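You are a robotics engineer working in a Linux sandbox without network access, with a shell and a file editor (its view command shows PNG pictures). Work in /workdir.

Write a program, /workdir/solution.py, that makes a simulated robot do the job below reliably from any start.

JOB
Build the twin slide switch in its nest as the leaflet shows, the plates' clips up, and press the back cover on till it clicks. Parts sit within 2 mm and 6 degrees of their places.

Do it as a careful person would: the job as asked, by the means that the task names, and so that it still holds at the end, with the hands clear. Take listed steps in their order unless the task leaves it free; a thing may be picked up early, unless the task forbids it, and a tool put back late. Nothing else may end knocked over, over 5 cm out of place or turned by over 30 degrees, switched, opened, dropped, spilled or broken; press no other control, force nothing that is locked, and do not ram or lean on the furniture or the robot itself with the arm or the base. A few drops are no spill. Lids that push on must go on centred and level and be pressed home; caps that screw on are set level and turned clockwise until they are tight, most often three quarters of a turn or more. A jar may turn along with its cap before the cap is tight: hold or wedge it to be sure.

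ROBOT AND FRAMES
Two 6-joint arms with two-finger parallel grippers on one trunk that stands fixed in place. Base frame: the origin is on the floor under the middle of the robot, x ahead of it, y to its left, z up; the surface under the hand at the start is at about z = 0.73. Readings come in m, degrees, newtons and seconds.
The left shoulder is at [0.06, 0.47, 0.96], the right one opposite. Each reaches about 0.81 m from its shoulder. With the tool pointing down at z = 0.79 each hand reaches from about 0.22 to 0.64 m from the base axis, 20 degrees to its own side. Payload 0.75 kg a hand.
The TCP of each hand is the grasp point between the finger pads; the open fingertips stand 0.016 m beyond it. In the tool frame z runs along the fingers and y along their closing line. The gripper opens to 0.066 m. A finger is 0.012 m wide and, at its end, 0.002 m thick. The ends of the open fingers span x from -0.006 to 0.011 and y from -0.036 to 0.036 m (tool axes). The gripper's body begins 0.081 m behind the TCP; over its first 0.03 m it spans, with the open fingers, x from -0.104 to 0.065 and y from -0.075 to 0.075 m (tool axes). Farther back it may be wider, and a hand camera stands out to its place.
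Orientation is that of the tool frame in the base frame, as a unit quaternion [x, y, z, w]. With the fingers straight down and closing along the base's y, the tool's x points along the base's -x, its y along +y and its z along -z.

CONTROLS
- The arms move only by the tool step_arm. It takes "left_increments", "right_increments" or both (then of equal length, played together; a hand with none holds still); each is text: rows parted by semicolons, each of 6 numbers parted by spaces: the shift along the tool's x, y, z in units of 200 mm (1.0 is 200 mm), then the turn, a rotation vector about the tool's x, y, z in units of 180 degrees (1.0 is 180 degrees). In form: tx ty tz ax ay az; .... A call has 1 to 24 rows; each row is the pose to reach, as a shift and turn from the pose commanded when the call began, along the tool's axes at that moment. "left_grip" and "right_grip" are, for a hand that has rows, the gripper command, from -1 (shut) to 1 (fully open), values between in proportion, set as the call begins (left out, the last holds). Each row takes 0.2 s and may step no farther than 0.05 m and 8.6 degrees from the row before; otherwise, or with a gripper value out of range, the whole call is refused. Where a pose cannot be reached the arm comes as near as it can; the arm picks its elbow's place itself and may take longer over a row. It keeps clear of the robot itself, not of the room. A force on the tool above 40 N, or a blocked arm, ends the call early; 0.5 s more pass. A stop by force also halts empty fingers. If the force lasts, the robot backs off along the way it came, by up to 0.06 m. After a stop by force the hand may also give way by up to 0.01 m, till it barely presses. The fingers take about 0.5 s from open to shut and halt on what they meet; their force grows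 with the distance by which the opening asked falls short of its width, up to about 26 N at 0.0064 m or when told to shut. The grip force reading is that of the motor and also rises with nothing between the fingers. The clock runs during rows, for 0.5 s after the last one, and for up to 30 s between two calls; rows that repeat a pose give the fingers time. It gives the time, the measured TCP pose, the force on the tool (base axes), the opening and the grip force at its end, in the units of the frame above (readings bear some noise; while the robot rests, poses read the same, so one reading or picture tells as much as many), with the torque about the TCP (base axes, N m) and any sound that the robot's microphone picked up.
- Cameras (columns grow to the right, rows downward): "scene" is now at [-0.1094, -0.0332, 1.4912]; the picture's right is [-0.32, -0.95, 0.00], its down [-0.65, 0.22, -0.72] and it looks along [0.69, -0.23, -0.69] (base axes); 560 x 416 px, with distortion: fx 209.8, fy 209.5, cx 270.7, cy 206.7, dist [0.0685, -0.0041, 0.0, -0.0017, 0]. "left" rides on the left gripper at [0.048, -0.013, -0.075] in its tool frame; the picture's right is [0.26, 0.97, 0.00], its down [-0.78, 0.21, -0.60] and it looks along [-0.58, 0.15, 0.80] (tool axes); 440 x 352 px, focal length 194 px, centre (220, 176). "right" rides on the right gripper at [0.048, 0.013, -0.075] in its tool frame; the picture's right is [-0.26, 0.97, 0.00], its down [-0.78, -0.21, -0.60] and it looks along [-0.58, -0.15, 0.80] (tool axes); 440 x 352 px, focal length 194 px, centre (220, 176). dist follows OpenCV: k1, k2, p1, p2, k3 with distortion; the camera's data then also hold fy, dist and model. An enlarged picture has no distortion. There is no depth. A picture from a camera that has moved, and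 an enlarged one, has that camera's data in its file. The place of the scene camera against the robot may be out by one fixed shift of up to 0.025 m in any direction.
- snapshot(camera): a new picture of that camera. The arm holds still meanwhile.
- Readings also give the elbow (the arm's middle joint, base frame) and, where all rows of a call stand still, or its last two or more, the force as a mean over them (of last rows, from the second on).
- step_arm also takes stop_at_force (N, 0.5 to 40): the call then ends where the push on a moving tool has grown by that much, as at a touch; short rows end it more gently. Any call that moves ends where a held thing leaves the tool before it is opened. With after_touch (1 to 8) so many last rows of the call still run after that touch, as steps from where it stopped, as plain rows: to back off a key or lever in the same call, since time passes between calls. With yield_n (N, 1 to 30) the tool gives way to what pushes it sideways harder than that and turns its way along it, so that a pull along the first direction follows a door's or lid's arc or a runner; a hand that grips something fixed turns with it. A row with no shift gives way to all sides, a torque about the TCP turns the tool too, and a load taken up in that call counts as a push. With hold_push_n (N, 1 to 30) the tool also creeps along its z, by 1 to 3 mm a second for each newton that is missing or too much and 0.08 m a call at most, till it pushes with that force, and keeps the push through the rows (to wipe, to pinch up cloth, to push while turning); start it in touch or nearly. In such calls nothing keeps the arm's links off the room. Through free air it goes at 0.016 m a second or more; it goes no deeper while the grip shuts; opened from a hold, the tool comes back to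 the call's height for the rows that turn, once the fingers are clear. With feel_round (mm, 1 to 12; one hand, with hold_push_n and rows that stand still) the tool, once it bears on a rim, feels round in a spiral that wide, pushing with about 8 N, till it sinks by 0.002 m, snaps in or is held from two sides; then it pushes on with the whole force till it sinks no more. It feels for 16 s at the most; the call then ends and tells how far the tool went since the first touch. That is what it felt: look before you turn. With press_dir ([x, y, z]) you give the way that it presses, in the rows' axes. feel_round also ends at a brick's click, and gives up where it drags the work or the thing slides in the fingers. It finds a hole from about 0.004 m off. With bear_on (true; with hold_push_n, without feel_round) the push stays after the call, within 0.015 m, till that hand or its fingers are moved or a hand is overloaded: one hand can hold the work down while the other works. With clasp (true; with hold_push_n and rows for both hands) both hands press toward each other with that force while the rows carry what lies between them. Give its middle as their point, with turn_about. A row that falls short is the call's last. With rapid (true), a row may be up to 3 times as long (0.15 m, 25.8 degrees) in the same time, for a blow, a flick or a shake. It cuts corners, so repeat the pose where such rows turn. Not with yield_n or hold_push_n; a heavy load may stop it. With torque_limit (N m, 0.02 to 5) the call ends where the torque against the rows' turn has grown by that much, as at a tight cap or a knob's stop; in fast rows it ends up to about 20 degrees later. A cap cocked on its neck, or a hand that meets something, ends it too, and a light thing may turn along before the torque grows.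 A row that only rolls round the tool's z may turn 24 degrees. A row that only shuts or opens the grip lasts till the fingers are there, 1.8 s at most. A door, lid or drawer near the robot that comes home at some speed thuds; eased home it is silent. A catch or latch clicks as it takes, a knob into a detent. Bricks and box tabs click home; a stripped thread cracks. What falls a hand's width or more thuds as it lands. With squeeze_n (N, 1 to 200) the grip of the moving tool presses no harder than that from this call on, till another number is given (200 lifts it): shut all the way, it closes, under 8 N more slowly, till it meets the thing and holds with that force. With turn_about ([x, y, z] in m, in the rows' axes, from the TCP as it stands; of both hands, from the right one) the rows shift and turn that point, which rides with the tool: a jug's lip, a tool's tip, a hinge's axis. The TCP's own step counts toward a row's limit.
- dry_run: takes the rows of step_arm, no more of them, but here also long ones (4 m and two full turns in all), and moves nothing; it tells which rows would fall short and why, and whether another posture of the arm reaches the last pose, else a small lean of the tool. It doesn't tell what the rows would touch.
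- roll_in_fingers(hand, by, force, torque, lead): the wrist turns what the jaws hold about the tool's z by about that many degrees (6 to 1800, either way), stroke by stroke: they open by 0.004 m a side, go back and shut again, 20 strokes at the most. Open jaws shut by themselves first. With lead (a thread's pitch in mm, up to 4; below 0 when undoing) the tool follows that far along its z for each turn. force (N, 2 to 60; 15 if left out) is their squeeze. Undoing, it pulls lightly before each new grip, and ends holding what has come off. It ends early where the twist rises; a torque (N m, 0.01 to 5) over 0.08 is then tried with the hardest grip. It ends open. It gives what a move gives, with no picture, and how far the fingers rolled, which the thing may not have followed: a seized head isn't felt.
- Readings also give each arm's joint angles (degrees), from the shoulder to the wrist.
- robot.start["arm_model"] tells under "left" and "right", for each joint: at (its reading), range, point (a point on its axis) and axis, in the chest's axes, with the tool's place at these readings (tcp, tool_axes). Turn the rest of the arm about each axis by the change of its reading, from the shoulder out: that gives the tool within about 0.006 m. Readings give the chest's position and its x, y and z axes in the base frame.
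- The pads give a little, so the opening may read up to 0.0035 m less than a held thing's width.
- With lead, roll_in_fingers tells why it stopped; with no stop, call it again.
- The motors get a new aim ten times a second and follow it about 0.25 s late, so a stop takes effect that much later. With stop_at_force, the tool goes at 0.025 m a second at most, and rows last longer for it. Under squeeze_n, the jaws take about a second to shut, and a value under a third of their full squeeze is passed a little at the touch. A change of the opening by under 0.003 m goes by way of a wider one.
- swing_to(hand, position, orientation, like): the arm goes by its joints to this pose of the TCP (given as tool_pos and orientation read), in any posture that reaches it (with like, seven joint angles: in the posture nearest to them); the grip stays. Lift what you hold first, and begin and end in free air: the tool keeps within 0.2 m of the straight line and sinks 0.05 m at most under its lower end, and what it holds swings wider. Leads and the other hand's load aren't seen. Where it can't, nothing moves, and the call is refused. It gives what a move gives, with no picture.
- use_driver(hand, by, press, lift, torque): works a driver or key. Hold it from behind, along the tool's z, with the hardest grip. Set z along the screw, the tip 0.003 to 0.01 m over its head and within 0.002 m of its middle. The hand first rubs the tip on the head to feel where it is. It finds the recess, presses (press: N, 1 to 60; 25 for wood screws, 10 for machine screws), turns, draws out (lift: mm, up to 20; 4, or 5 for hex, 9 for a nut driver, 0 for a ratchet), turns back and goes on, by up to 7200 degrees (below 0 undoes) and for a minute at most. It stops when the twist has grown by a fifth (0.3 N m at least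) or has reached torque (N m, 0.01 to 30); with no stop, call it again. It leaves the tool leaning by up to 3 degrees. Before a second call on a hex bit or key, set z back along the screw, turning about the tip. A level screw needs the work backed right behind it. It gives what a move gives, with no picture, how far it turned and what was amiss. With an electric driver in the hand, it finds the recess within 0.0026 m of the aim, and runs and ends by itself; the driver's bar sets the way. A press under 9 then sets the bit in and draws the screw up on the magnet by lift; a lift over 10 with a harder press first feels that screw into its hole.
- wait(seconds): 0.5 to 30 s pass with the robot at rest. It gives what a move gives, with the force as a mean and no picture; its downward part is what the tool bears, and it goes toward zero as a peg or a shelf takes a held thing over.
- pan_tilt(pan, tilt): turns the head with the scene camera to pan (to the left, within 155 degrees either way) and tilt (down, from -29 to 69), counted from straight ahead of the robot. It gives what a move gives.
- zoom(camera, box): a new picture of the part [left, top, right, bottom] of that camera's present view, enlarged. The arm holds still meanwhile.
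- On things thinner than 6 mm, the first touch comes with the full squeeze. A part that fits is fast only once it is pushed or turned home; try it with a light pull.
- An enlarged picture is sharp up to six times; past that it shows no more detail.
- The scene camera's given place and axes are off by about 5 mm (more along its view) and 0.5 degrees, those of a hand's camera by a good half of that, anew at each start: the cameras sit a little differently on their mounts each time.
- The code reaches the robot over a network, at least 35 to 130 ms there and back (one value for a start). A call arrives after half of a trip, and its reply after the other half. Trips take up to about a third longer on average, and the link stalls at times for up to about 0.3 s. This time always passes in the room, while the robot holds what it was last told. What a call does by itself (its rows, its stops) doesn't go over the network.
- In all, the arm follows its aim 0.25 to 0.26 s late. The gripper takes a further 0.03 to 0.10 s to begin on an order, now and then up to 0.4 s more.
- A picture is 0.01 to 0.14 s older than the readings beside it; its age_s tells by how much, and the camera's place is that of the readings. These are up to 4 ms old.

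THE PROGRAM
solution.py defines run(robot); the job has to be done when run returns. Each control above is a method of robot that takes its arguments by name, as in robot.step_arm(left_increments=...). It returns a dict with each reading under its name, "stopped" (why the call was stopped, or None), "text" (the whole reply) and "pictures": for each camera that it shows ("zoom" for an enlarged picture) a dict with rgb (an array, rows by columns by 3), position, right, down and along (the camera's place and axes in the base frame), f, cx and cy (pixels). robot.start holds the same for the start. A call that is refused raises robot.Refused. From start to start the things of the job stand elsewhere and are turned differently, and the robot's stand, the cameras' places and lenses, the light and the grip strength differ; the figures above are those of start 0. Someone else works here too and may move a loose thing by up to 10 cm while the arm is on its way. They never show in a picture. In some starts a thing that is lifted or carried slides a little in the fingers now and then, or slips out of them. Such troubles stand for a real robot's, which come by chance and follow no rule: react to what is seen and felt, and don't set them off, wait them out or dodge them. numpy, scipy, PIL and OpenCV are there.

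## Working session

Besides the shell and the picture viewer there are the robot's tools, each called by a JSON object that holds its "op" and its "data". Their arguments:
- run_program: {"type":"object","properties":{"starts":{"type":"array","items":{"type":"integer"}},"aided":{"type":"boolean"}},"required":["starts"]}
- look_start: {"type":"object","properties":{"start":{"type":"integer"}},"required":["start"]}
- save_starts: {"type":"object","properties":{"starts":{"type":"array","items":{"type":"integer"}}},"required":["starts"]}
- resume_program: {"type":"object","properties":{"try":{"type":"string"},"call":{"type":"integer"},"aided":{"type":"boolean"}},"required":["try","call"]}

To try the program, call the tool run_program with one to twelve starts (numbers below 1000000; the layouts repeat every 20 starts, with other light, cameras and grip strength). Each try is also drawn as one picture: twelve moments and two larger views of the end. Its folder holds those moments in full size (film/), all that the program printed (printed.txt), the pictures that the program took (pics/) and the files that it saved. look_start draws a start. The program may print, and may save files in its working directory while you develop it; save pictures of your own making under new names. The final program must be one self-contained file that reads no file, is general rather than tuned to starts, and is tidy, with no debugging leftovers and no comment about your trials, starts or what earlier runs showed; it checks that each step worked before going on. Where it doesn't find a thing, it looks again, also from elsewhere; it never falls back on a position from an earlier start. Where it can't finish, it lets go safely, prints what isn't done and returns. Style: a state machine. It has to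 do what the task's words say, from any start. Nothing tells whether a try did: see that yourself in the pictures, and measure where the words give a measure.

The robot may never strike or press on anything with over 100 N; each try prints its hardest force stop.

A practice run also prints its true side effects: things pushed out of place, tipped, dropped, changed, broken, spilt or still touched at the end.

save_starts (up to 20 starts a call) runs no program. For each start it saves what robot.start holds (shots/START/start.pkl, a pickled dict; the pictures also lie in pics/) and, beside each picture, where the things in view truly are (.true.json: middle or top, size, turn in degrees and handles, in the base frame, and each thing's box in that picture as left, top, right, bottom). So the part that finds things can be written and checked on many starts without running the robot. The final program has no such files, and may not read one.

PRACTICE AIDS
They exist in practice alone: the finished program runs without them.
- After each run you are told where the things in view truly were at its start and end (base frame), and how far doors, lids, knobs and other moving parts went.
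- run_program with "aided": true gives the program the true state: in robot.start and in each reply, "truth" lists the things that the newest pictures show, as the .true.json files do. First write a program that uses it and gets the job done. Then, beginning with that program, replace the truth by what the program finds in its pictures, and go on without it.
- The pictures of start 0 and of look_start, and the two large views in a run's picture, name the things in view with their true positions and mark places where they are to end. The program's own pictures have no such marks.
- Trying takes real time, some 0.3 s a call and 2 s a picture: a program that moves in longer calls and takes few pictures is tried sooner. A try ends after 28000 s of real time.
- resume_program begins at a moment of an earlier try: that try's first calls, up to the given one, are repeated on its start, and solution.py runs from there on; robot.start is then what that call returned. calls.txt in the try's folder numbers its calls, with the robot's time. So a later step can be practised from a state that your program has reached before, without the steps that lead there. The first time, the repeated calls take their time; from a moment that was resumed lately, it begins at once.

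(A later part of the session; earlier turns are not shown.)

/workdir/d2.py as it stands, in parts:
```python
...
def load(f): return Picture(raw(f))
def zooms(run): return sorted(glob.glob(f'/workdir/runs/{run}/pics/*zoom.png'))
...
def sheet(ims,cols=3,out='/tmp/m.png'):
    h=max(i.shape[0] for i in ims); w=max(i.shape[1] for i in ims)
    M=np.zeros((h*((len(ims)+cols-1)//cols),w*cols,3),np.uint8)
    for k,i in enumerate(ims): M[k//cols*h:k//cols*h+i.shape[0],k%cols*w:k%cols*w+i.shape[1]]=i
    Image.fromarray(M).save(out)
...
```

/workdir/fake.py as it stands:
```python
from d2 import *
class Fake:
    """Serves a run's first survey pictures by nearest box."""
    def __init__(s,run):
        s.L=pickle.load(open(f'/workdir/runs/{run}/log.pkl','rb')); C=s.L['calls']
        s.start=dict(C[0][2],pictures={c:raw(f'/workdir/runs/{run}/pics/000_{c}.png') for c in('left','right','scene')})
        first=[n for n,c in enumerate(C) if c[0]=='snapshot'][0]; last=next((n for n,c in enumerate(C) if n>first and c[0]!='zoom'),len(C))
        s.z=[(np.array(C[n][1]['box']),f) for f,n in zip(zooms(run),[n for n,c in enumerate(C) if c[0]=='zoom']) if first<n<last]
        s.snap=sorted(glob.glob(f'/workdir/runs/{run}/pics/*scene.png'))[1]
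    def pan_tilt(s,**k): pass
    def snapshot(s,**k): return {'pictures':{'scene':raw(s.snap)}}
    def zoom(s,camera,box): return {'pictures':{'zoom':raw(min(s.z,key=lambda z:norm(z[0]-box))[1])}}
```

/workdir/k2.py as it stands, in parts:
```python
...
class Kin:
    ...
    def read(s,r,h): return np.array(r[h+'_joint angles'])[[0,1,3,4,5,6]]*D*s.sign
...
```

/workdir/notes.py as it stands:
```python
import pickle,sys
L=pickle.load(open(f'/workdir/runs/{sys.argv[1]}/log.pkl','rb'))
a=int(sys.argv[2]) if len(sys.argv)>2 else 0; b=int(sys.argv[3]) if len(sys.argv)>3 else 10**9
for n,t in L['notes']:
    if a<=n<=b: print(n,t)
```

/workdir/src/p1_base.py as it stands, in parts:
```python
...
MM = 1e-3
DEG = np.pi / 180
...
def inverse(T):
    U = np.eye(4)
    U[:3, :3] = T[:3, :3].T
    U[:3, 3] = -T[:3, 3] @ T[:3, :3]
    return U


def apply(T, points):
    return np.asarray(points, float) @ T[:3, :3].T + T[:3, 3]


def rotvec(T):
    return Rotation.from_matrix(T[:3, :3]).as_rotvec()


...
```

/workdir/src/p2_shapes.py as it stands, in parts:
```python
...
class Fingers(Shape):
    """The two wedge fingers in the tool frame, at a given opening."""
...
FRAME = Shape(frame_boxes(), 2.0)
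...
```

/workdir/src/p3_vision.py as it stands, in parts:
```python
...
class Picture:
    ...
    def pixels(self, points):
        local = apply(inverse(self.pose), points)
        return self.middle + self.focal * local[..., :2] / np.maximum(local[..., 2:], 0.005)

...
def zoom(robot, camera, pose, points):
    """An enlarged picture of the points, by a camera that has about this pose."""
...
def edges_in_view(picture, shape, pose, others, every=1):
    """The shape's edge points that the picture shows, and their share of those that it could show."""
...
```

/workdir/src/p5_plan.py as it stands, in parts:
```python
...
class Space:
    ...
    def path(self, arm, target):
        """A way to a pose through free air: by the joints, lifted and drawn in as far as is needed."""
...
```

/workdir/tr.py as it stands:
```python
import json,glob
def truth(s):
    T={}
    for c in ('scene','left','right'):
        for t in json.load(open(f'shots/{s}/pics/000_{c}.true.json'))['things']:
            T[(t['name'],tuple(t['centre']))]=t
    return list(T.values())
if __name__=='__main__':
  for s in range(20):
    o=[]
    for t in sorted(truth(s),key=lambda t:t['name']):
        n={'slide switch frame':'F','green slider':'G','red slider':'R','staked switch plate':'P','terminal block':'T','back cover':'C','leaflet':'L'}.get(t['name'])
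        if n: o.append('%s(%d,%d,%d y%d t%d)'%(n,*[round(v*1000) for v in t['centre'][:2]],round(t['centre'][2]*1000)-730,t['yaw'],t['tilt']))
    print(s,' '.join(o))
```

```bash
cd /workdir; python3 notes.py 021_start10 0 75 | cut -c1-220; python3 notes.py 021_start14 0 100 | cut -c1-220; python3 show.py 021_start10 20 60 3
```

```text
0 PREPARE t=0
4 SURVEY t=2
19   found ('nest', array([503.,  23., 740.])) ('rack', array([ 506., -104.,  737.])) ('holde', array([509., 257., 738.])) ('back ', array([ 571., -281.,  743.])) ('frame', array([367.,  74., 740.])) ('termi', array([351
19 CHOOSE t=20
19   part frame pick cost 1.4 left lean 25 (on part 25) width 54 open 66 q [-58.  37. 103.  37.  23. 115.]
19 APPROACH t=20
22   located q 0.84 seen 1.00 [353.3  65.2 739.8] yaw 63 tilt 2
22   anchor left moved [13.37  8.64  0.45  1.36  0.99  0.  ] offset [14.74  6.76  0.59] [1.36 0.99 0.  ]
22   pick cost 1.6 left lean 25 (on part 25) width 54 open 66 q [-60.  37. 105.  42.  20. 110.]
22 GRIP t=38
24   low look q 0.8139739002531485
24   anchor left moved [ 2.08  2.06  0.93 -1.26  0.02  0.56] offset [16.8   9.75  1.44] [0.1  1.02 0.55]
26   lower_to miss [-0.19  0.12  0.78 -0.11  0.11  0.17] q [-60.4   36.9  104.03  40.18  21.64 112.09]
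27   gap 52.699999999999996 of 54.0
27 LIFT t=45
29   in hand q 0.76 moved [ 0.41 -0.02  0.02  0.09 -0.42 -0.37] y -0.02 gap 52.7
30 ALIGN t=52
31   in hand q 0.75 moved [-0.01  0.04  0.17 -0.01  0.03 -0.  ] y 0.02 gap 52.7
31   fixture nest q 0.30 seen 0.21
31 TROUBLE the hand camera cannot make out the nest
31 RECOVER t=52
34 SURVEY t=57
46   found ('nest', array([503.,  23., 740.])) ('rack', array([ 506., -104.,  737.])) ('holde', array([509., 257., 738.])) ('back ', array([ 571., -281.,  743.])) ('frame', array([512.,  24., 744.])) ('termi', array([351
46 CHOOSE t=67
46   part frame pick cost inf left lean 45 (on part 45) width 54 open 66 q [-38.  77.  24. -29. 112. -43.]
46 TROUBLE no hand can get at the frame
46 RECOVER t=67
49 SURVEY t=79
59   found ('nest', array([503.,  23., 740.])) ('rack', array([ 506., -104.,  737.])) ('holde', array([509., 257., 738.])) ('back ', array([ 571., -281.,  743.])) ('frame', array([512.,  24., 744.])) ('termi', array([351
59 CHOOSE t=80
59   part frame pick cost inf left lean 45 (on part 45) width 54 open 66 q [-38.  77.  24. -29. 112. -43.]
59 TROUBLE no hand can get at the frame
59 RECOVER t=80
62 SURVEY t=92
73   found ('nest', array([503.,  23., 740.])) ('rack', array([ 506., -104.,  737.])) ('holde', array([509., 257., 738.])) ('back ', array([ 571., -281.,  743.])) ('frame', array([512.,  24., 744.])) ('termi', array([351
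73 CHOOSE t=96
73   part frame pick cost inf left lean 45 (on part 45) width 54 open 66 q [-38.  77.  24. -29. 112. -43.]
73 TROUBLE no hand can get at the frame
73 RECOVER t=96
0 PREPARE t=0
4 SURVEY t=2
18   found ('nest', array([492.,  26., 740.])) ('rack', array([497., -99., 737.])) ('holde', array([497., 256., 738.])) ('back ', array([ 353., -225.,  743.])) ('frame', array([573., 132., 740.])) ('termi', array([404., 
18 CHOOSE t=19
18   part frame pick cost 7.4 left lean 21 (on part 20) width 54 open 66 q [-27.  61.  51. -21.  58. -94.]
18 APPROACH t=19
21   located q 0.83 seen 1.00 [569.8 128.7 738.2] yaw 164 tilt 2
21   anchor left moved [ 3.51  2.99  2.07 -1.23 -1.28  0.  ] offset [1.72 4.71 1.82] [-1.23 -1.28 -0.  ]
21   pick cost 7.8 left lean 21 (on part 20) width 54 open 66 q [-28.  63.  46. -20.  62. -95.]
21 GRIP t=36
23   low look q 0.7752261648914271
23   anchor left moved [-0.04 -0.62  0.25  0.6   0.34  0.05] offset [1.94 3.63 2.16] [-0.63 -0.94  0.05]
25   lower_to miss [ 0.84 -0.29  1.53 -0.09 -0.45 -0.08] q [-27.5   62.51  48.28 -20.59  60.27 -93.72]
26   gap 54.199999999999996 of 54.0
26 LIFT t=42
28   in hand q 0.72 moved [ 1.14 -0.5  -0.22  0.79 -0.32 -0.73] y 0.39 gap 54.2
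30 ALIGN t=55
31   in hand q 0.73 moved [-0.21  0.12  0.28  0.12 -0.28  0.07] y 0.51 gap 54.2
31   fixture nest q 0.52 seen 0.25
31   anchor left moved [-2.36 -1.93  1.84 -1.69 -0.62 -0.4 ] offset [-1.44  4.49  3.98] [-2.33 -1.55 -0.34]
34   lower_to miss [-0.48  0.77  1.38 -0.22 -0.08  0.09] q [-53.02  70.55  27.67  20.97  77.99 123.01]
35   in hand q 0.74 moved [-0.01 -0.03  0.08 -0.    0.   -0.07] y 0.48 gap 53.9
35   fixture nest q 0.63 seen 0.34
35   anchor left moved [ 0.56 -0.45 -0.51  0.49  1.51  0.18] offset [0.38 3.61 3.66] [-1.84 -0.05 -0.13]
35 INSERT t=60
37   lower_to miss [ 1.65 -0.38  6.2   0.12 -0.32  0.35] q [-53.4   68.86  31.89  22.6   74.7  121.15]
38 ALIGN t=64
39   in hand q 0.73 moved [ 0.04 -0.06 -0.03  0.25 -0.76 -0.36] y 0.43 gap 53.9
39   fixture nest q 0.58 seen 0.31
39   anchor left moved [ 0.21  0.18 -1.7  -0.36 -0.6  -0.24] offset [-0.09  4.22  1.89] [-2.2  -0.65 -0.38]
42   lower_to miss [-0.3   0.89 -2.04  0.33  0.4  -0.08] q [-53.42  68.9   31.54  22.27  75.53 122.19]
43   in hand q 0.73 moved [ 0.05  0.03 -0.01  0.15  0.01  0.09] y 0.46 gap 53.9
43   fixture nest q 0.65 seen 0.37
43   anchor left moved [ 0.02 -0.32  2.47  0.29  0.56  0.26] offset [0.41 3.61 4.44] [-1.91 -0.09 -0.11]
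43 INSERT t=68
45   lower_to miss [ 1.53 -1.69  6.73 -0.38 -0.45  0.23] q [-53.54  67.3   35.24  23.1   71.92 120.46]
46 ALIGN t=72
47   in hand q 0.70 moved [-0.07 -0.1   0.02  0.28 -1.12 -0.36] y 0.37 gap 54.0
47   fixture nest q 0.60 seen 0.33
47   anchor left moved [-0.11  0.64 -1.48 -0.04  0.05 -0.18] offset [0.34 4.33 2.97] [-1.95 -0.04 -0.29]
50   lower_to miss [-0.23 -0.38 -0.33 -0.07 -0.   -0.08] q [-53.87  66.1   37.54  24.06  70.81 120.02]
51   in hand q 0.75 moved [ 0.08  0.   -0.08  0.23  0.28  0.06] y 0.37 gap 54.0
51   fixture nest q 0.63 seen 0.35
51   anchor left moved [ 0.32 -1.18  2.49  0.06 -0.    0.22] offset [0.67 3.06 5.45] [-1.89 -0.04 -0.07]
51 INSERT t=76
53   lower_to miss [ 1.88 -2.31  7.72 -0.35 -0.51  0.13] q [-53.69  65.95  38.23  23.99  69.54 119.79]
54 ALIGN t=80
55   in hand q 0.69 moved [-0.09 -0.07 -0.09  0.12 -1.16 -0.22] y 0.30 gap 54.0
55   fixture nest q 0.61 seen 0.34
55   anchor left moved [-0.33  0.71 -2.65  0.08 -0.04 -0.18] offset [0.29 3.71 2.8 ] [-1.81 -0.08 -0.25]
58   lower_to miss [-0.25  0.24 -0.72  0.04  0.12  0.01] q [-53.87  64.7   40.59  24.66  68.53 119.3 ]
59   in hand q 0.73 moved [0.02 0.03 0.   0.08 0.03 0.01] y 0.33 gap 54.0
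59   fixture nest q 0.63 seen 0.35
59   anchor left moved [ 0.09 -0.5   2.98 -0.1   0.15  0.21] offset [0.52 3.26 5.81] [-1.92  0.07 -0.04]
59 INSERT t=84
61   lower_to miss [ 2.29 -2.06  7.98 -0.29 -0.46  0.04] q [-53.91  65.09  40.33  25.21  67.76 119.01]
62 ALIGN t=88
63   in hand q 0.70 moved [-0.14 -0.    0.08  0.13 -1.06 -0.21] y 0.33 gap 54.0
63   fixture nest q 0.56 seen 0.29
63   anchor left moved [-0.16  0.11 -3.38  0.07 -0.16 -0.26] offset [0.15 3.32 2.4 ] [-1.85 -0.09 -0.3 ]
66   lower_to miss [-0.63  0.16 -0.2   0.14  0.16  0.18] q [-54.15  63.99  42.14  25.85  67.53 118.31]
67   in hand q 0.73 moved [ 0.12  0.    0.    0.1  -0.04 -0.02] y 0.33 gap 54.0
67   fixture nest q 0.62 seen 0.35
67   anchor left moved [ 0.1  -0.18  2.65  0.03  0.29  0.2 ] offset [0.5  3.09 5.1 ] [-1.83  0.19 -0.1 ]
67 INSERT t=93
69   lower_to miss [ 2.44 -2.01  7.05 -0.26 -0.78  0.06] q [-54.23  63.97  43.07  26.9   65.55 117.5 ]
70 ALIGN t=97
71   in hand q 0.72 moved [-0.19 -0.01 -0.03 -0.01 -1.16 -0.2 ] y 0.32 gap 54.0
71   fixture nest q 0.60 seen 0.32
71   anchor left moved [-0.19  0.33 -2.23  0.11 -0.04 -0.16] offset [0.26 3.33 2.86] [-1.72  0.15 -0.25]
74   lower_to miss [-0.12 -0.48  0.02  0.02 -0.15 -0.  ] q [-54.5   62.85  45.01  27.67  64.91 116.87]
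75   in hand q 0.71 moved [ 0.09  0.    0.01  0.13 -0.17  0.09] y 0.32 gap 54.0
75   fixture nest q 0.62 seen 0.33
75   anchor left moved [ 0.02 -0.3   2.31 -0.13  0.05  0.23] offset [0.33 3.1  5.18] [-1.85  0.2  -0.03]
75 INSERT t=101
77   lower_to miss [ 2.07 -1.35  7.3  -0.42 -0.4   0.21] q [-54.41  63.03  45.28  28.05  63.89 116.36]
78 ALIGN t=105
79   in hand q 0.72 moved [-0.1  -0.02  0.05  0.42 -0.72  0.  ] y 0.31 gap 53.9
79   fixture nest q 0.58 seen 0.33
79   anchor left moved [-0.37  0.87 -2.26  0.29 -0.05 -0.24] offset [-0.11  3.69  2.9 ] [-1.55  0.15 -0.26]
82   lower_to miss [ 0.33 -0.26  0.43  0.05  0.03  0.05] q [-54.51  62.    46.84  28.35  63.15 115.91]
83   in hand q 0.73 moved [ 0.04  0.01 -0.06 -0.3  -0.02 -0.22] y 0.32 gap 53.9
83   fixture nest q 0.63 seen 0.34
83   anchor left moved [ 0.22 -0.62  1.7  -0.29  0.14  0.16] offset [0.23 3.28 4.63] [-1.84  0.28 -0.1 ]
83 INSERT t=109
85   lower_to miss [ 2.28 -1.31  6.44 -0.45 -0.64  0.05] q [-54.62  62.48  46.8   29.29  62.49 115.4 ]
86 ALIGN t=113
87   in hand q 0.71 moved [-0.12 -0.01  0.08  0.36 -0.89 -0.03] y 0.31 gap 53.9
87   fixture nest q 0.60 seen 0.33
87   anchor left moved [-0.08  0.45 -1.97 -0.02 -0.52 -0.22] offset [-0.39  3.79  2.58] [-1.87 -0.23 -0.33]
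90   lower_to miss [ 0.59 -0.29  0.19 -0.1   0.29 -0.12] q [-54.55  61.96  47.02  28.68  62.91 116.12]
91   in hand q 0.73 moved [ 0.04 -0.   -0.08 -0.13 -0.13 -0.06] y 0.31 gap 53.9
91   fixture nest q 0.63 seen 0.34
91   anchor left moved [-0.14 -0.1   1.35  0.08  0.33  0.16] offset [-0.25  3.6   3.98] [-1.79  0.09 -0.16]
91 INSERT t=118
93   lower_to miss [ 1.66 -1.46  6.2  -0.4  -0.77 -0.05] q [-54.84  61.94  48.09  30.33  61.37 114.51]
94 ALIGN t=122
95   in hand q 0.73 moved [-0.04 -0.07  0.06  0.64 -0.77  0.24] y 0.23 gap 53.8
95   fixture nest q 0.55 seen 0.27
95   anchor left moved [ 0.01 -0.02 -1.13  0.01 -0.04 -0.17] offset [-0.29  3.6   2.84] [-1.78  0.06 -0.33]
98   lower_to miss [-0.21  0.04 -0.29  0.23  0.08  0.16] q [-54.88  61.    49.56  30.38  60.93 114.05]
99   in hand q 0.73 moved [ 0.03  0.07 -0.07 -0.35 -0.07 -0.26] y 0.31 gap 54.0
99   fixture nest q 0.63 seen 0.35
99   anchor left moved [ 0.15 -0.5   2.61 -0.1   0.11  0.33] offset [-0.03  3.12  5.48] [-1.89  0.17  0.  ]
99 INSERT t=126
```

View /tmp/m.png

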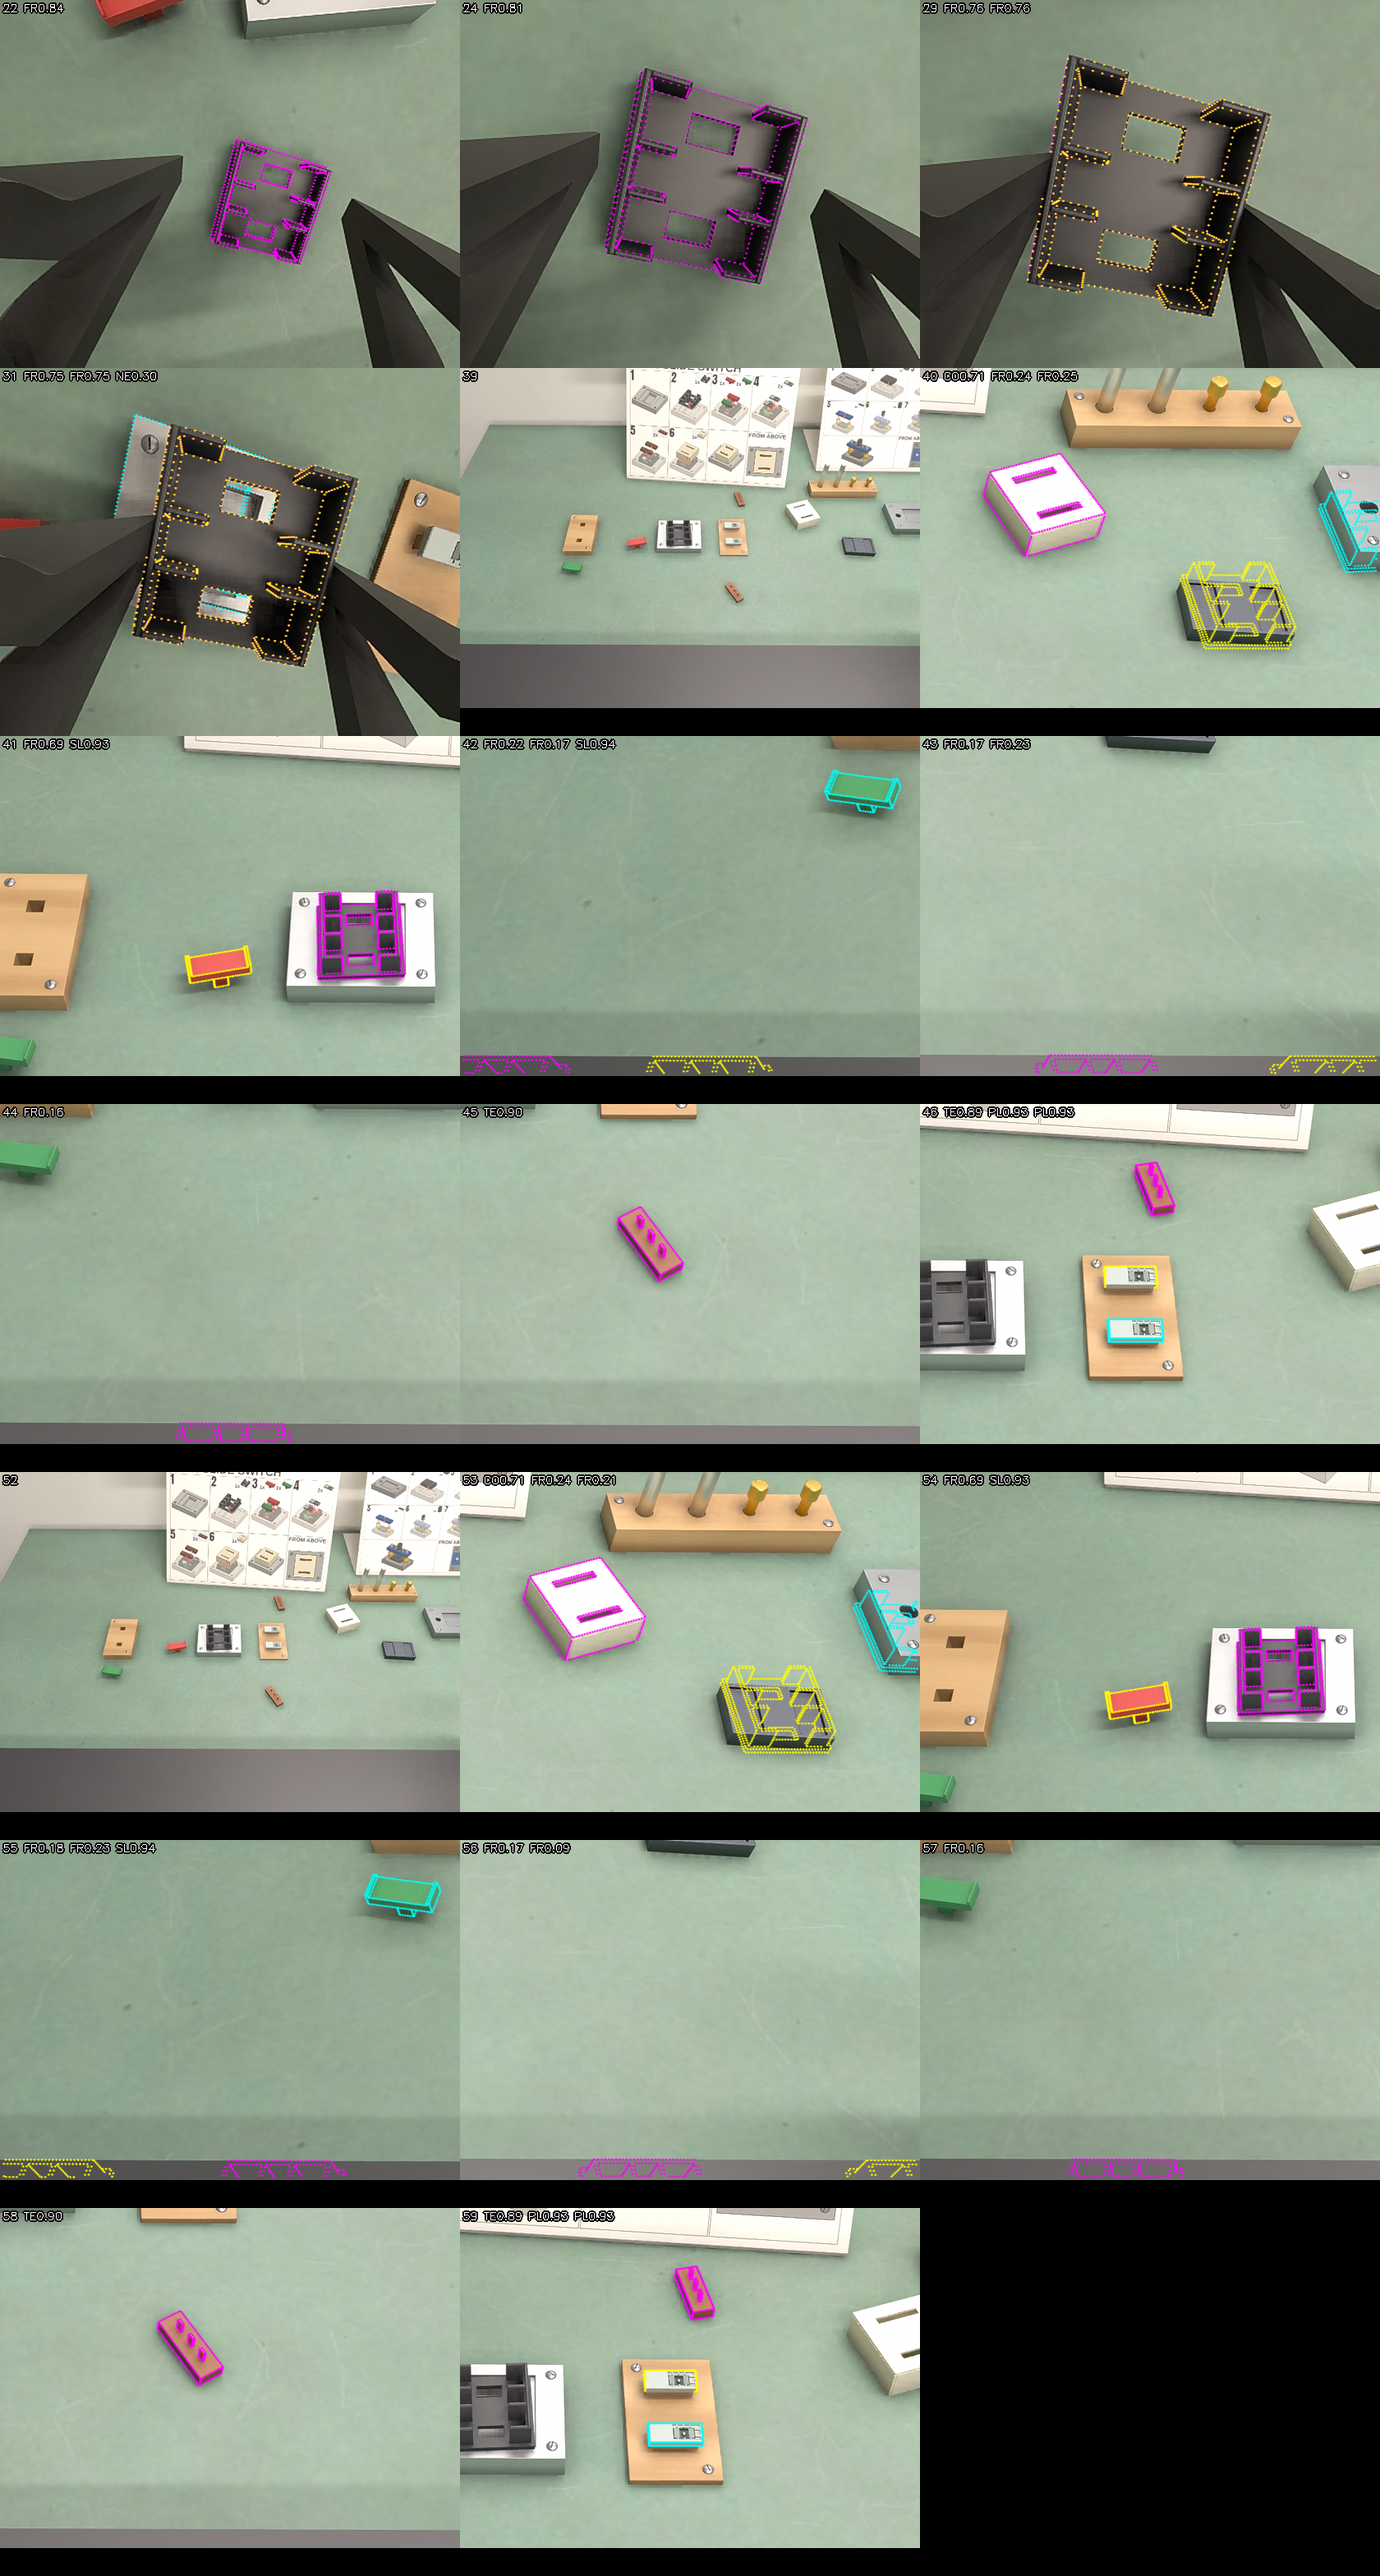

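```bash
cd /workdir; python3 show.py 021_start14 31 39 3; python3 - <<'E'
import pickle,numpy as np
L=pickle.load(open('/workdir/runs/021_start14/log.pkl','rb'))
for n,c in enumerate(L['calls'][19:46],19):
    r=c[2]; t=[x for x in r.get('truth',[]) if 'frame' in x['name']] if isinstance(r.get('truth'),list) else r.get('truth')
    print(n,c[0],r.get('left_tool_pos'),r.get('left_contact_force'),r.get('time_s'),[(x['centre'],x['yaw'],x['tilt']) for x in t or []])
E
```

```text
19 step_arm [0.5522, 0.3161, 0.9177] [-16.1, 3.8, -0.9] 33.0 [([0.571, 0.126, 0.74], 164.0, 0)]
20 step_arm [0.5725, 0.1404, 0.8082] [-2.6, 1.2, -1.5] 35.9 [([0.571, 0.126, 0.74], 164.0, 0)]
21 zoom None None None [([0.571, 0.126, 0.74], 164.0, 0)]
22 step_arm [0.5696, 0.1336, 0.7724] [-0.4, 2.1, -1.6] 39.1 [([0.571, 0.126, 0.74], 164.0, 0)]
23 zoom None None None [([0.571, 0.126, 0.74], 164.0, 0)]
24 swing_to [0.5724, 0.1345, 0.7782] [-8.8, 4.3, -3.9] 40.2 [([0.571, 0.126, 0.74], 164.0, 0)]
25 swing_to [0.5719, 0.1348, 0.7523] [6.2, -4.5, 3.1] 41.0 [([0.571, 0.126, 0.74], 164.0, 0)]
26 step_arm [0.5717, 0.135, 0.7518] [-16.8, 8.2, 7.1] 42.4 [([0.571, 0.126, 0.741], 166.0, 0)]
27 step_arm [0.5727, 0.1344, 0.8051] [5.4, -2.6, -2.0] 45.4 [([0.572, 0.125, 0.794], 166.0, 1)]
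28 zoom None None None [([0.572, 0.125, 0.794], 166.0, 1)]
29 step_arm [0.5059, 0.0677, 0.8228] [-19.1, 19.6, 0.0] 51.0 [([0.506, 0.067, 0.809], 1.0, 27)]
30 step_arm [0.4832, 0.0202, 0.8192] [11.9, -15.3, -0.4] 54.8 [([0.488, 0.018, 0.807], -90.0, 1)]
31 zoom None None None [([0.487, 0.018, 0.805], -90.0, 1)]
32 step_arm [0.4871, 0.0207, 0.791] [5.0, -7.3, -0.8] 57.9 [([0.491, 0.019, 0.778], -90.0, 1)]
33 swing_to [0.486, 0.0199, 0.7956] [10.7, -13.6, -5.7] 58.7 [([0.49, 0.018, 0.783], -88.0, 2)]
34 swing_to [0.4854, 0.0211, 0.7745] [4.9, -5.8, 3.3] 59.5 [([0.49, 0.019, 0.762], -90.0, 1)]
35 zoom None None None [([0.49, 0.019, 0.761], -90.0, 1)]
36 swing_to [0.4841, 0.0213, 0.7867] [2.2, -4.4, -6.5] 60.8 [([0.488, 0.019, 0.774], -88.0, 0)]
37 swing_to [0.4857, 0.0208, 0.7722] [-9.7, 12.9, 10.3] 61.6 [([0.49, 0.018, 0.76], -90.0, 0)]
38 step_arm [0.4851, 0.0204, 0.7911] [-6.4, 10.5, -2.5] 63.6 [([0.489, 0.019, 0.779], -90.0, 1)]
39 zoom None None None [([0.489, 0.019, 0.779], -89.0, 1)]
40 step_arm [0.4849, 0.0193, 0.7954] [12.2, -16.4, -1.1] 66.0 [([0.49, 0.017, 0.783], -90.0, 1)]
41 swing_to [0.4847, 0.0203, 0.7992] [15.9, -22.6, -4.9] 66.8 [([0.489, 0.018, 0.787], -88.0, 1)]
42 swing_to [0.484, 0.0215, 0.7731] [4.5, -5.0, 4.2] 67.6 [([0.488, 0.019, 0.761], -90.0, 1)]
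43 zoom None None None [([0.488, 0.019, 0.76], -90.0, 1)]
44 swing_to [0.4848, 0.0204, 0.7888] [17.1, -24.1, -5.3] 68.9 [([0.489, 0.018, 0.776], -87.0, 3)]
45 swing_to [0.4853, 0.0196, 0.7718] [0.8, -1.4, 8.8] 69.7 [([0.49, 0.017, 0.76], -90.0, 0)]
```

View /tmp/m.png

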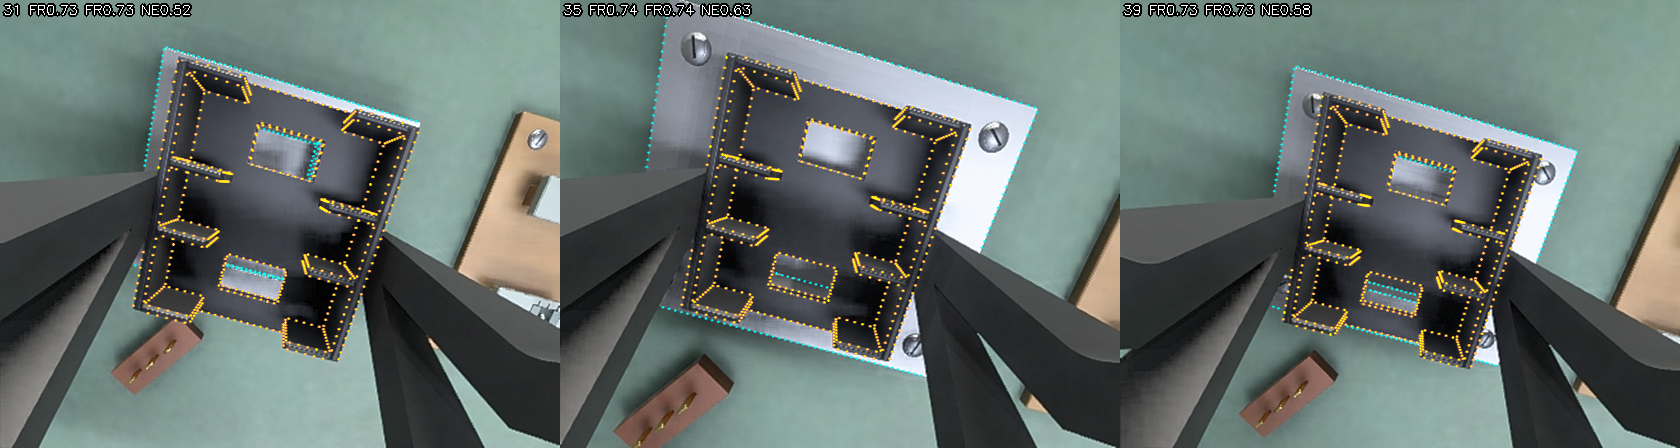

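```bash
cd /workdir; cat dims.py; cat > an13.py <<'E'
from d2 import *
run=sys.argv[1]; L=pickle.load(open(f'runs/{run}/log.pkl','rb'))
for tag in sorted({r['tag'] for r in L['fits']}):
    F=[r for r in L['fits'] if r['tag']==tag]
    f=[r for r in F if r['shape']=='FRAME']; n=[r for r in F if r['shape']=='NEST']
    if not f or not n or tag<25: continue
    f=f[-1]; n=n[-1]; t=[x for x in L['calls'][tag][2]['truth'] if 'frame' in x['name']][0]
    rel=inverse(n['pose'])@f['pose']; c=apply(rel,FRAME.centre)/MM; eye=apply(inverse(n['pose']),n['cam'][:3,3])/MM
    tc=(np.array(t['centre'])-(.49,.02,.73))/MM; tc=np.array([-tc[1],tc[0],tc[2]])
    print(tag,c,'truth',tc,'err',c-tc,'eye',eye,rotvec(rel)/DEG)
E
python3 an13.py 021_start14 | head -24
```

```text
from fake import *
def residual(pic,shape,pose,span,others=()):
    P,E,w,_=edges_in_view(pic,shape,pose,others); px,n=edge_normals(pic,pose,P,E); m,c=nearest_edges(pic,px,n,span); return P,px,n,m,w*np.minimum(c/12,1)
def solve(make,p,views,spreads,iters=7,sig=None):
    """views: [pic,pose,others]; joint LS on shape parameters and poses. make(p)->Shape; derivative by nearest points."""
    p=np.array(p,float); p0=p.copy(); sig=np.full(len(p),3.) if sig is None else np.array(sig); priors=[v[1] for v in views]
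    for it in range(iters):
        sh=make(p); shs=[make(p+.02*e) for e in np.eye(len(p))]; N=len(p)+6*len(views); H=np.zeros((N,N)); g=np.zeros(N); rms=[]
        H[:len(p),:len(p)]=np.diag(1/sig**2); g[:len(p)]=-(p-p0)/sig**2
        for k,(pic,pose,others) in enumerate(views):
            sc=pic.scale(apply(pose,sh.centre)); span=max(2,(2.5*.7**it)*MM/sc)
            P,px,n,m,w=residual(pic,sh,pose,span,others); w=w/(1+(m/(.35*span))**2)**2/(1+(.2*MM/sc)**2); J=np.zeros((len(P),N)); eye=apply(inverse(pose),pic.eye)
            for j,s2 in enumerate(shs):
                Q=s2.edges(eye)[0]; D=norm(P[:,None]-Q[None]); Q=Q[D.argmin(1)]; d=np.sum((pic.pixels(apply(pose,Q))-px)*n,1)/.02; J[:,j]=np.where(np.abs(d)<3*MM/sc,d,0)
            c=apply(pose,sh.centre); o=len(p)+6*k
            for j in range(6):
                e=np.eye(6)[j]*.01; T=shift(e[:3]*MM)@turn(e[3:]*DEG,c)@pose; J[:,o+j]=np.sum((pic.pixels(apply(T,P))-px)*n,1)/.01
            H+=J.T@(J*w[:,None]); g+=J.T@(w*m); s=1/np.array(spreads[k])**2; H[o:o+6,o:o+6]+=np.diag(s); g[o:o+6]-=s*difference(pose@shift(sh.centre),priors[k]@shift(sh.centre))/np.repeat([MM,DEG],3); rms.append(np.sqrt(np.sum(w*m*m)/w.sum())*sc/MM)
        d=np.linalg.solve(H,g); p+=d[:len(p)]
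        for k,v in enumerate(views):
            e=d[len(p)+6*k:][:6]; v[1]=shift(e[:3]*MM)@turn(e[3:]*DEG,apply(v[1],sh.centre))@v[1]
    print(p,'rms mm',np.array(rms),'\n z',np.array([v[1][2,3]-BENCH for v in views])/MM); return p
nest=lambda p:Shape(slab(p[0],p[1],0,p[2])+holed(p[0],p[1],p[2],p[3],p[5],p[6],(0,))+holed(p[0],p[1],p[3],p[4],p[7],p[8],(0,)),2.0)
rack=lambda p:Shape(slab(p[0],p[1],0,p[2])+slab(p[3],p[4],p[2],p[5],0,(0,-p[6]))+slab(p[3],p[4],p[2],p[5],0,(0,p[6])),2.0)
holder=lambda p:Shape(holed(p[0],p[1],0,p[2],p[3],p[3],(-p[4],p[4])),2.0)
if __name__=='__main__':
  ims=[]
  for make,p,dy,col,hand in ((nest,np.array([49.3,41.6,3.4,15.73,18.6,15.05,25.7,29.8,31.95])*1.025,0,'pale',range(0,6)),(rack,[32,54,6,17,4.3,14,24],-.125,'brown',range(29,33)),(holder,[32,56,16,6,24],.23,'brown',range(33,36))):
    sh=make(p); views=[]; spreads=[]
    for run,ny in (('020_start0',.025),('020_start6',.07),('020_start13',.065)):
        F=Fake(run); B=Bench(F); B.camera=Picture(F.snapshot()['pictures']['scene']).pose; spot=np.array([.485,ny+dy,BENCH]); pic=B.close_up(spot)
        r=search(pic,sh,col,[shift(spot)@turn(-90*DEG*Z)],.025,(20,20,.1,.5,.5,10)); views.append([pic,r.pose,[]]); spreads.append((20,20,.1,.3,.3,3))
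    for run in ('011_start11','011_start31'):
        for k in hand:
            pic=load(zooms(run)[k]); r=search(pic,sh,col,[shift(.495,.22+dy,BENCH)@turn(-90*DEG*Z)],.025,(20,20,8,2,2,5))
            if r.quality>.45: views.append([pic,r.pose,[]]); spreads.append((20,20,20,3,3,3))
    p=solve(make,p,views,spreads); sh=make(p)
    for v in views[:1]+views[3::2][:3]: ims.append(cv2.resize(draw(v[0],[(sh,v[1])]),(440,340)))
    ims+=[ims[0]*0]*(-len(ims)%4)
  sheet(ims,4)
31 [ 1.51 -4.3  78.03] truth [ 2. -3. 75.] err [-0.49 -1.3   3.03] eye [ -0.55   4.82 175.42] [ 0.48 -1.86 -0.5 ]
35 [ 1.19 -0.2  33.6 ] truth [ 1.  0. 31.] err [ 0.19 -0.2   2.6 ] eye [  2.49  12.03 130.73] [-1.35  0.15  0.29]
39 [ 0.63 -0.94 49.52] truth [ 1. -1. 49.] err [-0.37  0.06  0.52] eye [  1.78   7.79 146.99] [-0.02  0.1   0.6 ]
43 [ 0.88 -1.21 33.5 ] truth [ 1. -2. 30.] err [-0.12  0.79  3.5 ] eye [  2.81   8.94 130.79] [-0.88  0.7   0.05]
47 [ 5.3   0.43 55.08] truth [ 6.  0. 54.] err [-0.7   0.43  1.08] eye [  4.58   7.87 152.66] [-0.33 -0.82  0.32]
51 [ 2.51 -1.47 34.71] truth [ 2. -2. 31.] err [0.51 0.53 3.71] eye [  3.1    5.29 132.23] [0.33 0.17 0.12]
55 [ 2.65  0.33 51.29] truth [ 3.  0. 50.] err [-0.35  0.33  1.29] eye [  1.88   6.67 148.79] [-0.48 -0.67  0.02]
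59 [ 1.41 -1.32 34.81] truth [ 1. -2. 30.] err [0.41 0.68 4.81] eye [  1.28   4.63 132.34] [-0.23 -0.19  0.13]
63 [ 3.83  0.6  54.22] truth [ 4.  1. 54.] err [-0.17 -0.4   0.22] eye [  3.28   4.97 151.96] [-0.28 -0.44 -0.03]
67 [ 1.1  -1.54 35.18] truth [ 1. -2. 31.] err [0.1  0.46 4.18] eye [  1.46   2.77 132.88] [-0.35  0.2   0.37]
71 [ 1.27 -0.6  46.12] truth [ 1. -1. 45.] err [0.27 0.4  1.12] eye [  1.21   2.12 143.93] [-0.45 -0.17 -0.1 ]
75 [ 1.79 -1.21 35.02] truth [ 2. -2. 31.] err [-0.21  0.79  4.02] eye [  1.6    0.4  132.82] [-0.02 -0.09  0.07]
79 [ 1.87  0.96 48.16] truth [ 2.  1. 47.] err [-0.13 -0.04  1.16] eye [  1.13   1.63 146.06] [-0.13 -0.04  0.02]
83 [ 1.65 -0.74 34.53] truth [ 2. -1. 32.] err [-0.35  0.26  2.53] eye [  0.37  -0.21 132.35] [-0.07 -0.71  0.21]
87 [ 0.73 -0.47 46.7 ] truth [ 1.  0. 46.] err [-0.27 -0.47  0.7 ] eye [  0.02  -2.04 144.65] [ 0.34 -0.08  0.19]
91 [ 1.73 -0.8  34.16] truth [ 2. -1. 32.] err [-0.27  0.2   2.16] eye [  0.9   -0.89 132.02] [-0.66 -0.28 -0.03]
95 [ 2.06 -0.33 50.68] truth [ 2.  0. 50.] err [ 0.06 -0.33  0.68] eye [  0.56  -3.03 148.56] [ 0.13 -0.03  0.11]
99 [ 1.36 -1.14 34.96] truth [ 1. -1. 31.] err [ 0.36 -0.14  3.96] eye [ -0.26  -3.44 132.78] [-0.17 -0.49  0.32]
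103 [ 1.68  0.79 51.72] truth [ 2.  1. 51.] err [-0.32 -0.21  0.72] eye [ -0.02  -3.71 149.43] [0.18 0.   0.07]
107 [ 1.19 -1.14 34.22] truth [ 1. -1. 31.] err [ 0.19 -0.14  3.22] eye [ -1.15  -5.54 131.91] [-0.   -0.86  0.25]
111 [ 1.12  0.51 48.37] truth [ 1.  1. 47.] err [ 0.12 -0.49  1.37] eye [  0.2   -4.31 146.07] [-0.25  0.43 -0.51]
115 [ 1.12 -0.93 35.06] truth [ 1. -1. 32.] err [0.12 0.07 3.06] eye [ -0.72  -6.23 132.7 ] [ 0.02 -0.51  0.13]
119 [ 1.35 -0.38 51.05] truth [ 2.  0. 50.] err [-0.65 -0.38  1.05] eye [ -0.01  -6.   148.71] [-0.11  0.07 -0.13]
123 [ 1.22 -0.62 35.12] truth [ 1. -1. 31.] err [0.22 0.38 4.12] eye [ -1.01  -5.89 132.77] [-0.31 -0.76  0.1 ]
```

```bash
cd /workdir; cat > big.py <<'E'
# python3 big.py RUN tag [tag..] : large overlay of the last fit of each shape
from d2 import *
run=sys.argv[1]; L=pickle.load(open(f'runs/{run}/log.pkl','rb'))
def sh(n): return Fingers(n[1]) if isinstance(n,tuple) else globals()[n]
Zs=dict(zip([n for n,c in enumerate(L['calls']) if c[0]=='zoom'],zooms(run)))
ims=[]; W=int(os.environ.get('W',800)); G=float(os.environ.get('G',1.3))
for tag in map(int,sys.argv[2:]):
    pic=load(Zs[tag]); fits={str(r['shape']):r for r in L['fits'] if r['tag']==tag} if not os.environ.get('RAW') else {}
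    im=(255*(pic.rgb/255.)**(1/G)).astype(np.uint8); s=W/im.shape[1]; im=cv2.resize(im,None,fx=s,fy=s,interpolation=cv2.INTER_CUBIC); txt=str(tag)
    for k,r in enumerate(fits.values()):
        pic.pose=r['cam']; others=[(sh(n),T) for n,T in r['others']]
        P,E,w,_=edges_in_view(pic,sh(r['shape']),r['pose'],others)
        for p in pic.pixels(apply(r['pose'],P)):
            cv2.circle(im,tuple((((p+.5)*s-.5)*16).astype(int)),12,[(255,0,255),(255,0,0),(0,255,255),(255,255,0)][k%4],-1,cv2.LINE_AA,4)
        txt+=' %s%.2f'%(str(r['shape'])[:2],r['q'])
    cv2.putText(im,txt,(3,14),0,.45,(0,0,0),3); cv2.putText(im,txt,(3,14),0,.45,(255,255,255),1); ims.append(im)
if os.path.exists('/tmp/m.png'): os.remove('/tmp/m.png')
sheet(ims,min(len(ims),int(os.environ.get('C',1700//W))))
E
python3 big.py 021_start14 59 63; python3 - <<'E'
import pickle,numpy as np,json,glob
L=pickle.load(open('/workdir/runs/021_start14/log.pkl','rb'))
for n in (57,58,59,60,61,62,63): print(L['calls'][n][0],L['calls'][n][1].get('box'),L['calls'][n][2].get('time_s'),L['calls'][n][2]['text'][:300] if n==59 else '')
Z=dict(zip([n for n,c in enumerate(L['calls']) if c[0]=='zoom'],sorted(glob.glob('/workdir/runs/021_start14/pics/*zoom.json'))))
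for n in (59,63): print(open(Z[n]).read())
E
```

```text
swing_to None 83.4 
swing_to None 84.2 
zoom [83, 33, 367, 260] None 1.55 times; it has an f, cx and cy of its own
swing_to None 85.4 
swing_to None 86.3 
step_arm None 88.4 
zoom [61, 19, 362, 259] None 
{"position": [0.4979, 0.0223, 0.8612], "right": [0.244, -0.9694, -0.0265], "down": [-0.9453, -0.2438, 0.2168], "along": [-0.2167, -0.0278, -0.9758], "f": 300.9, "cx": 212.3, "cy": 221.7, "age_s": 0.121}
{"position": [0.4988, 0.0204, 0.8842], "right": [0.2398, -0.9706, -0.0173], "down": [-0.9494, -0.2382, 0.2047], "along": [-0.2029, -0.0326, -0.9787], "f": 283.9, "cx": 232.4, "cy": 230.1, "age_s": 0.105}
```

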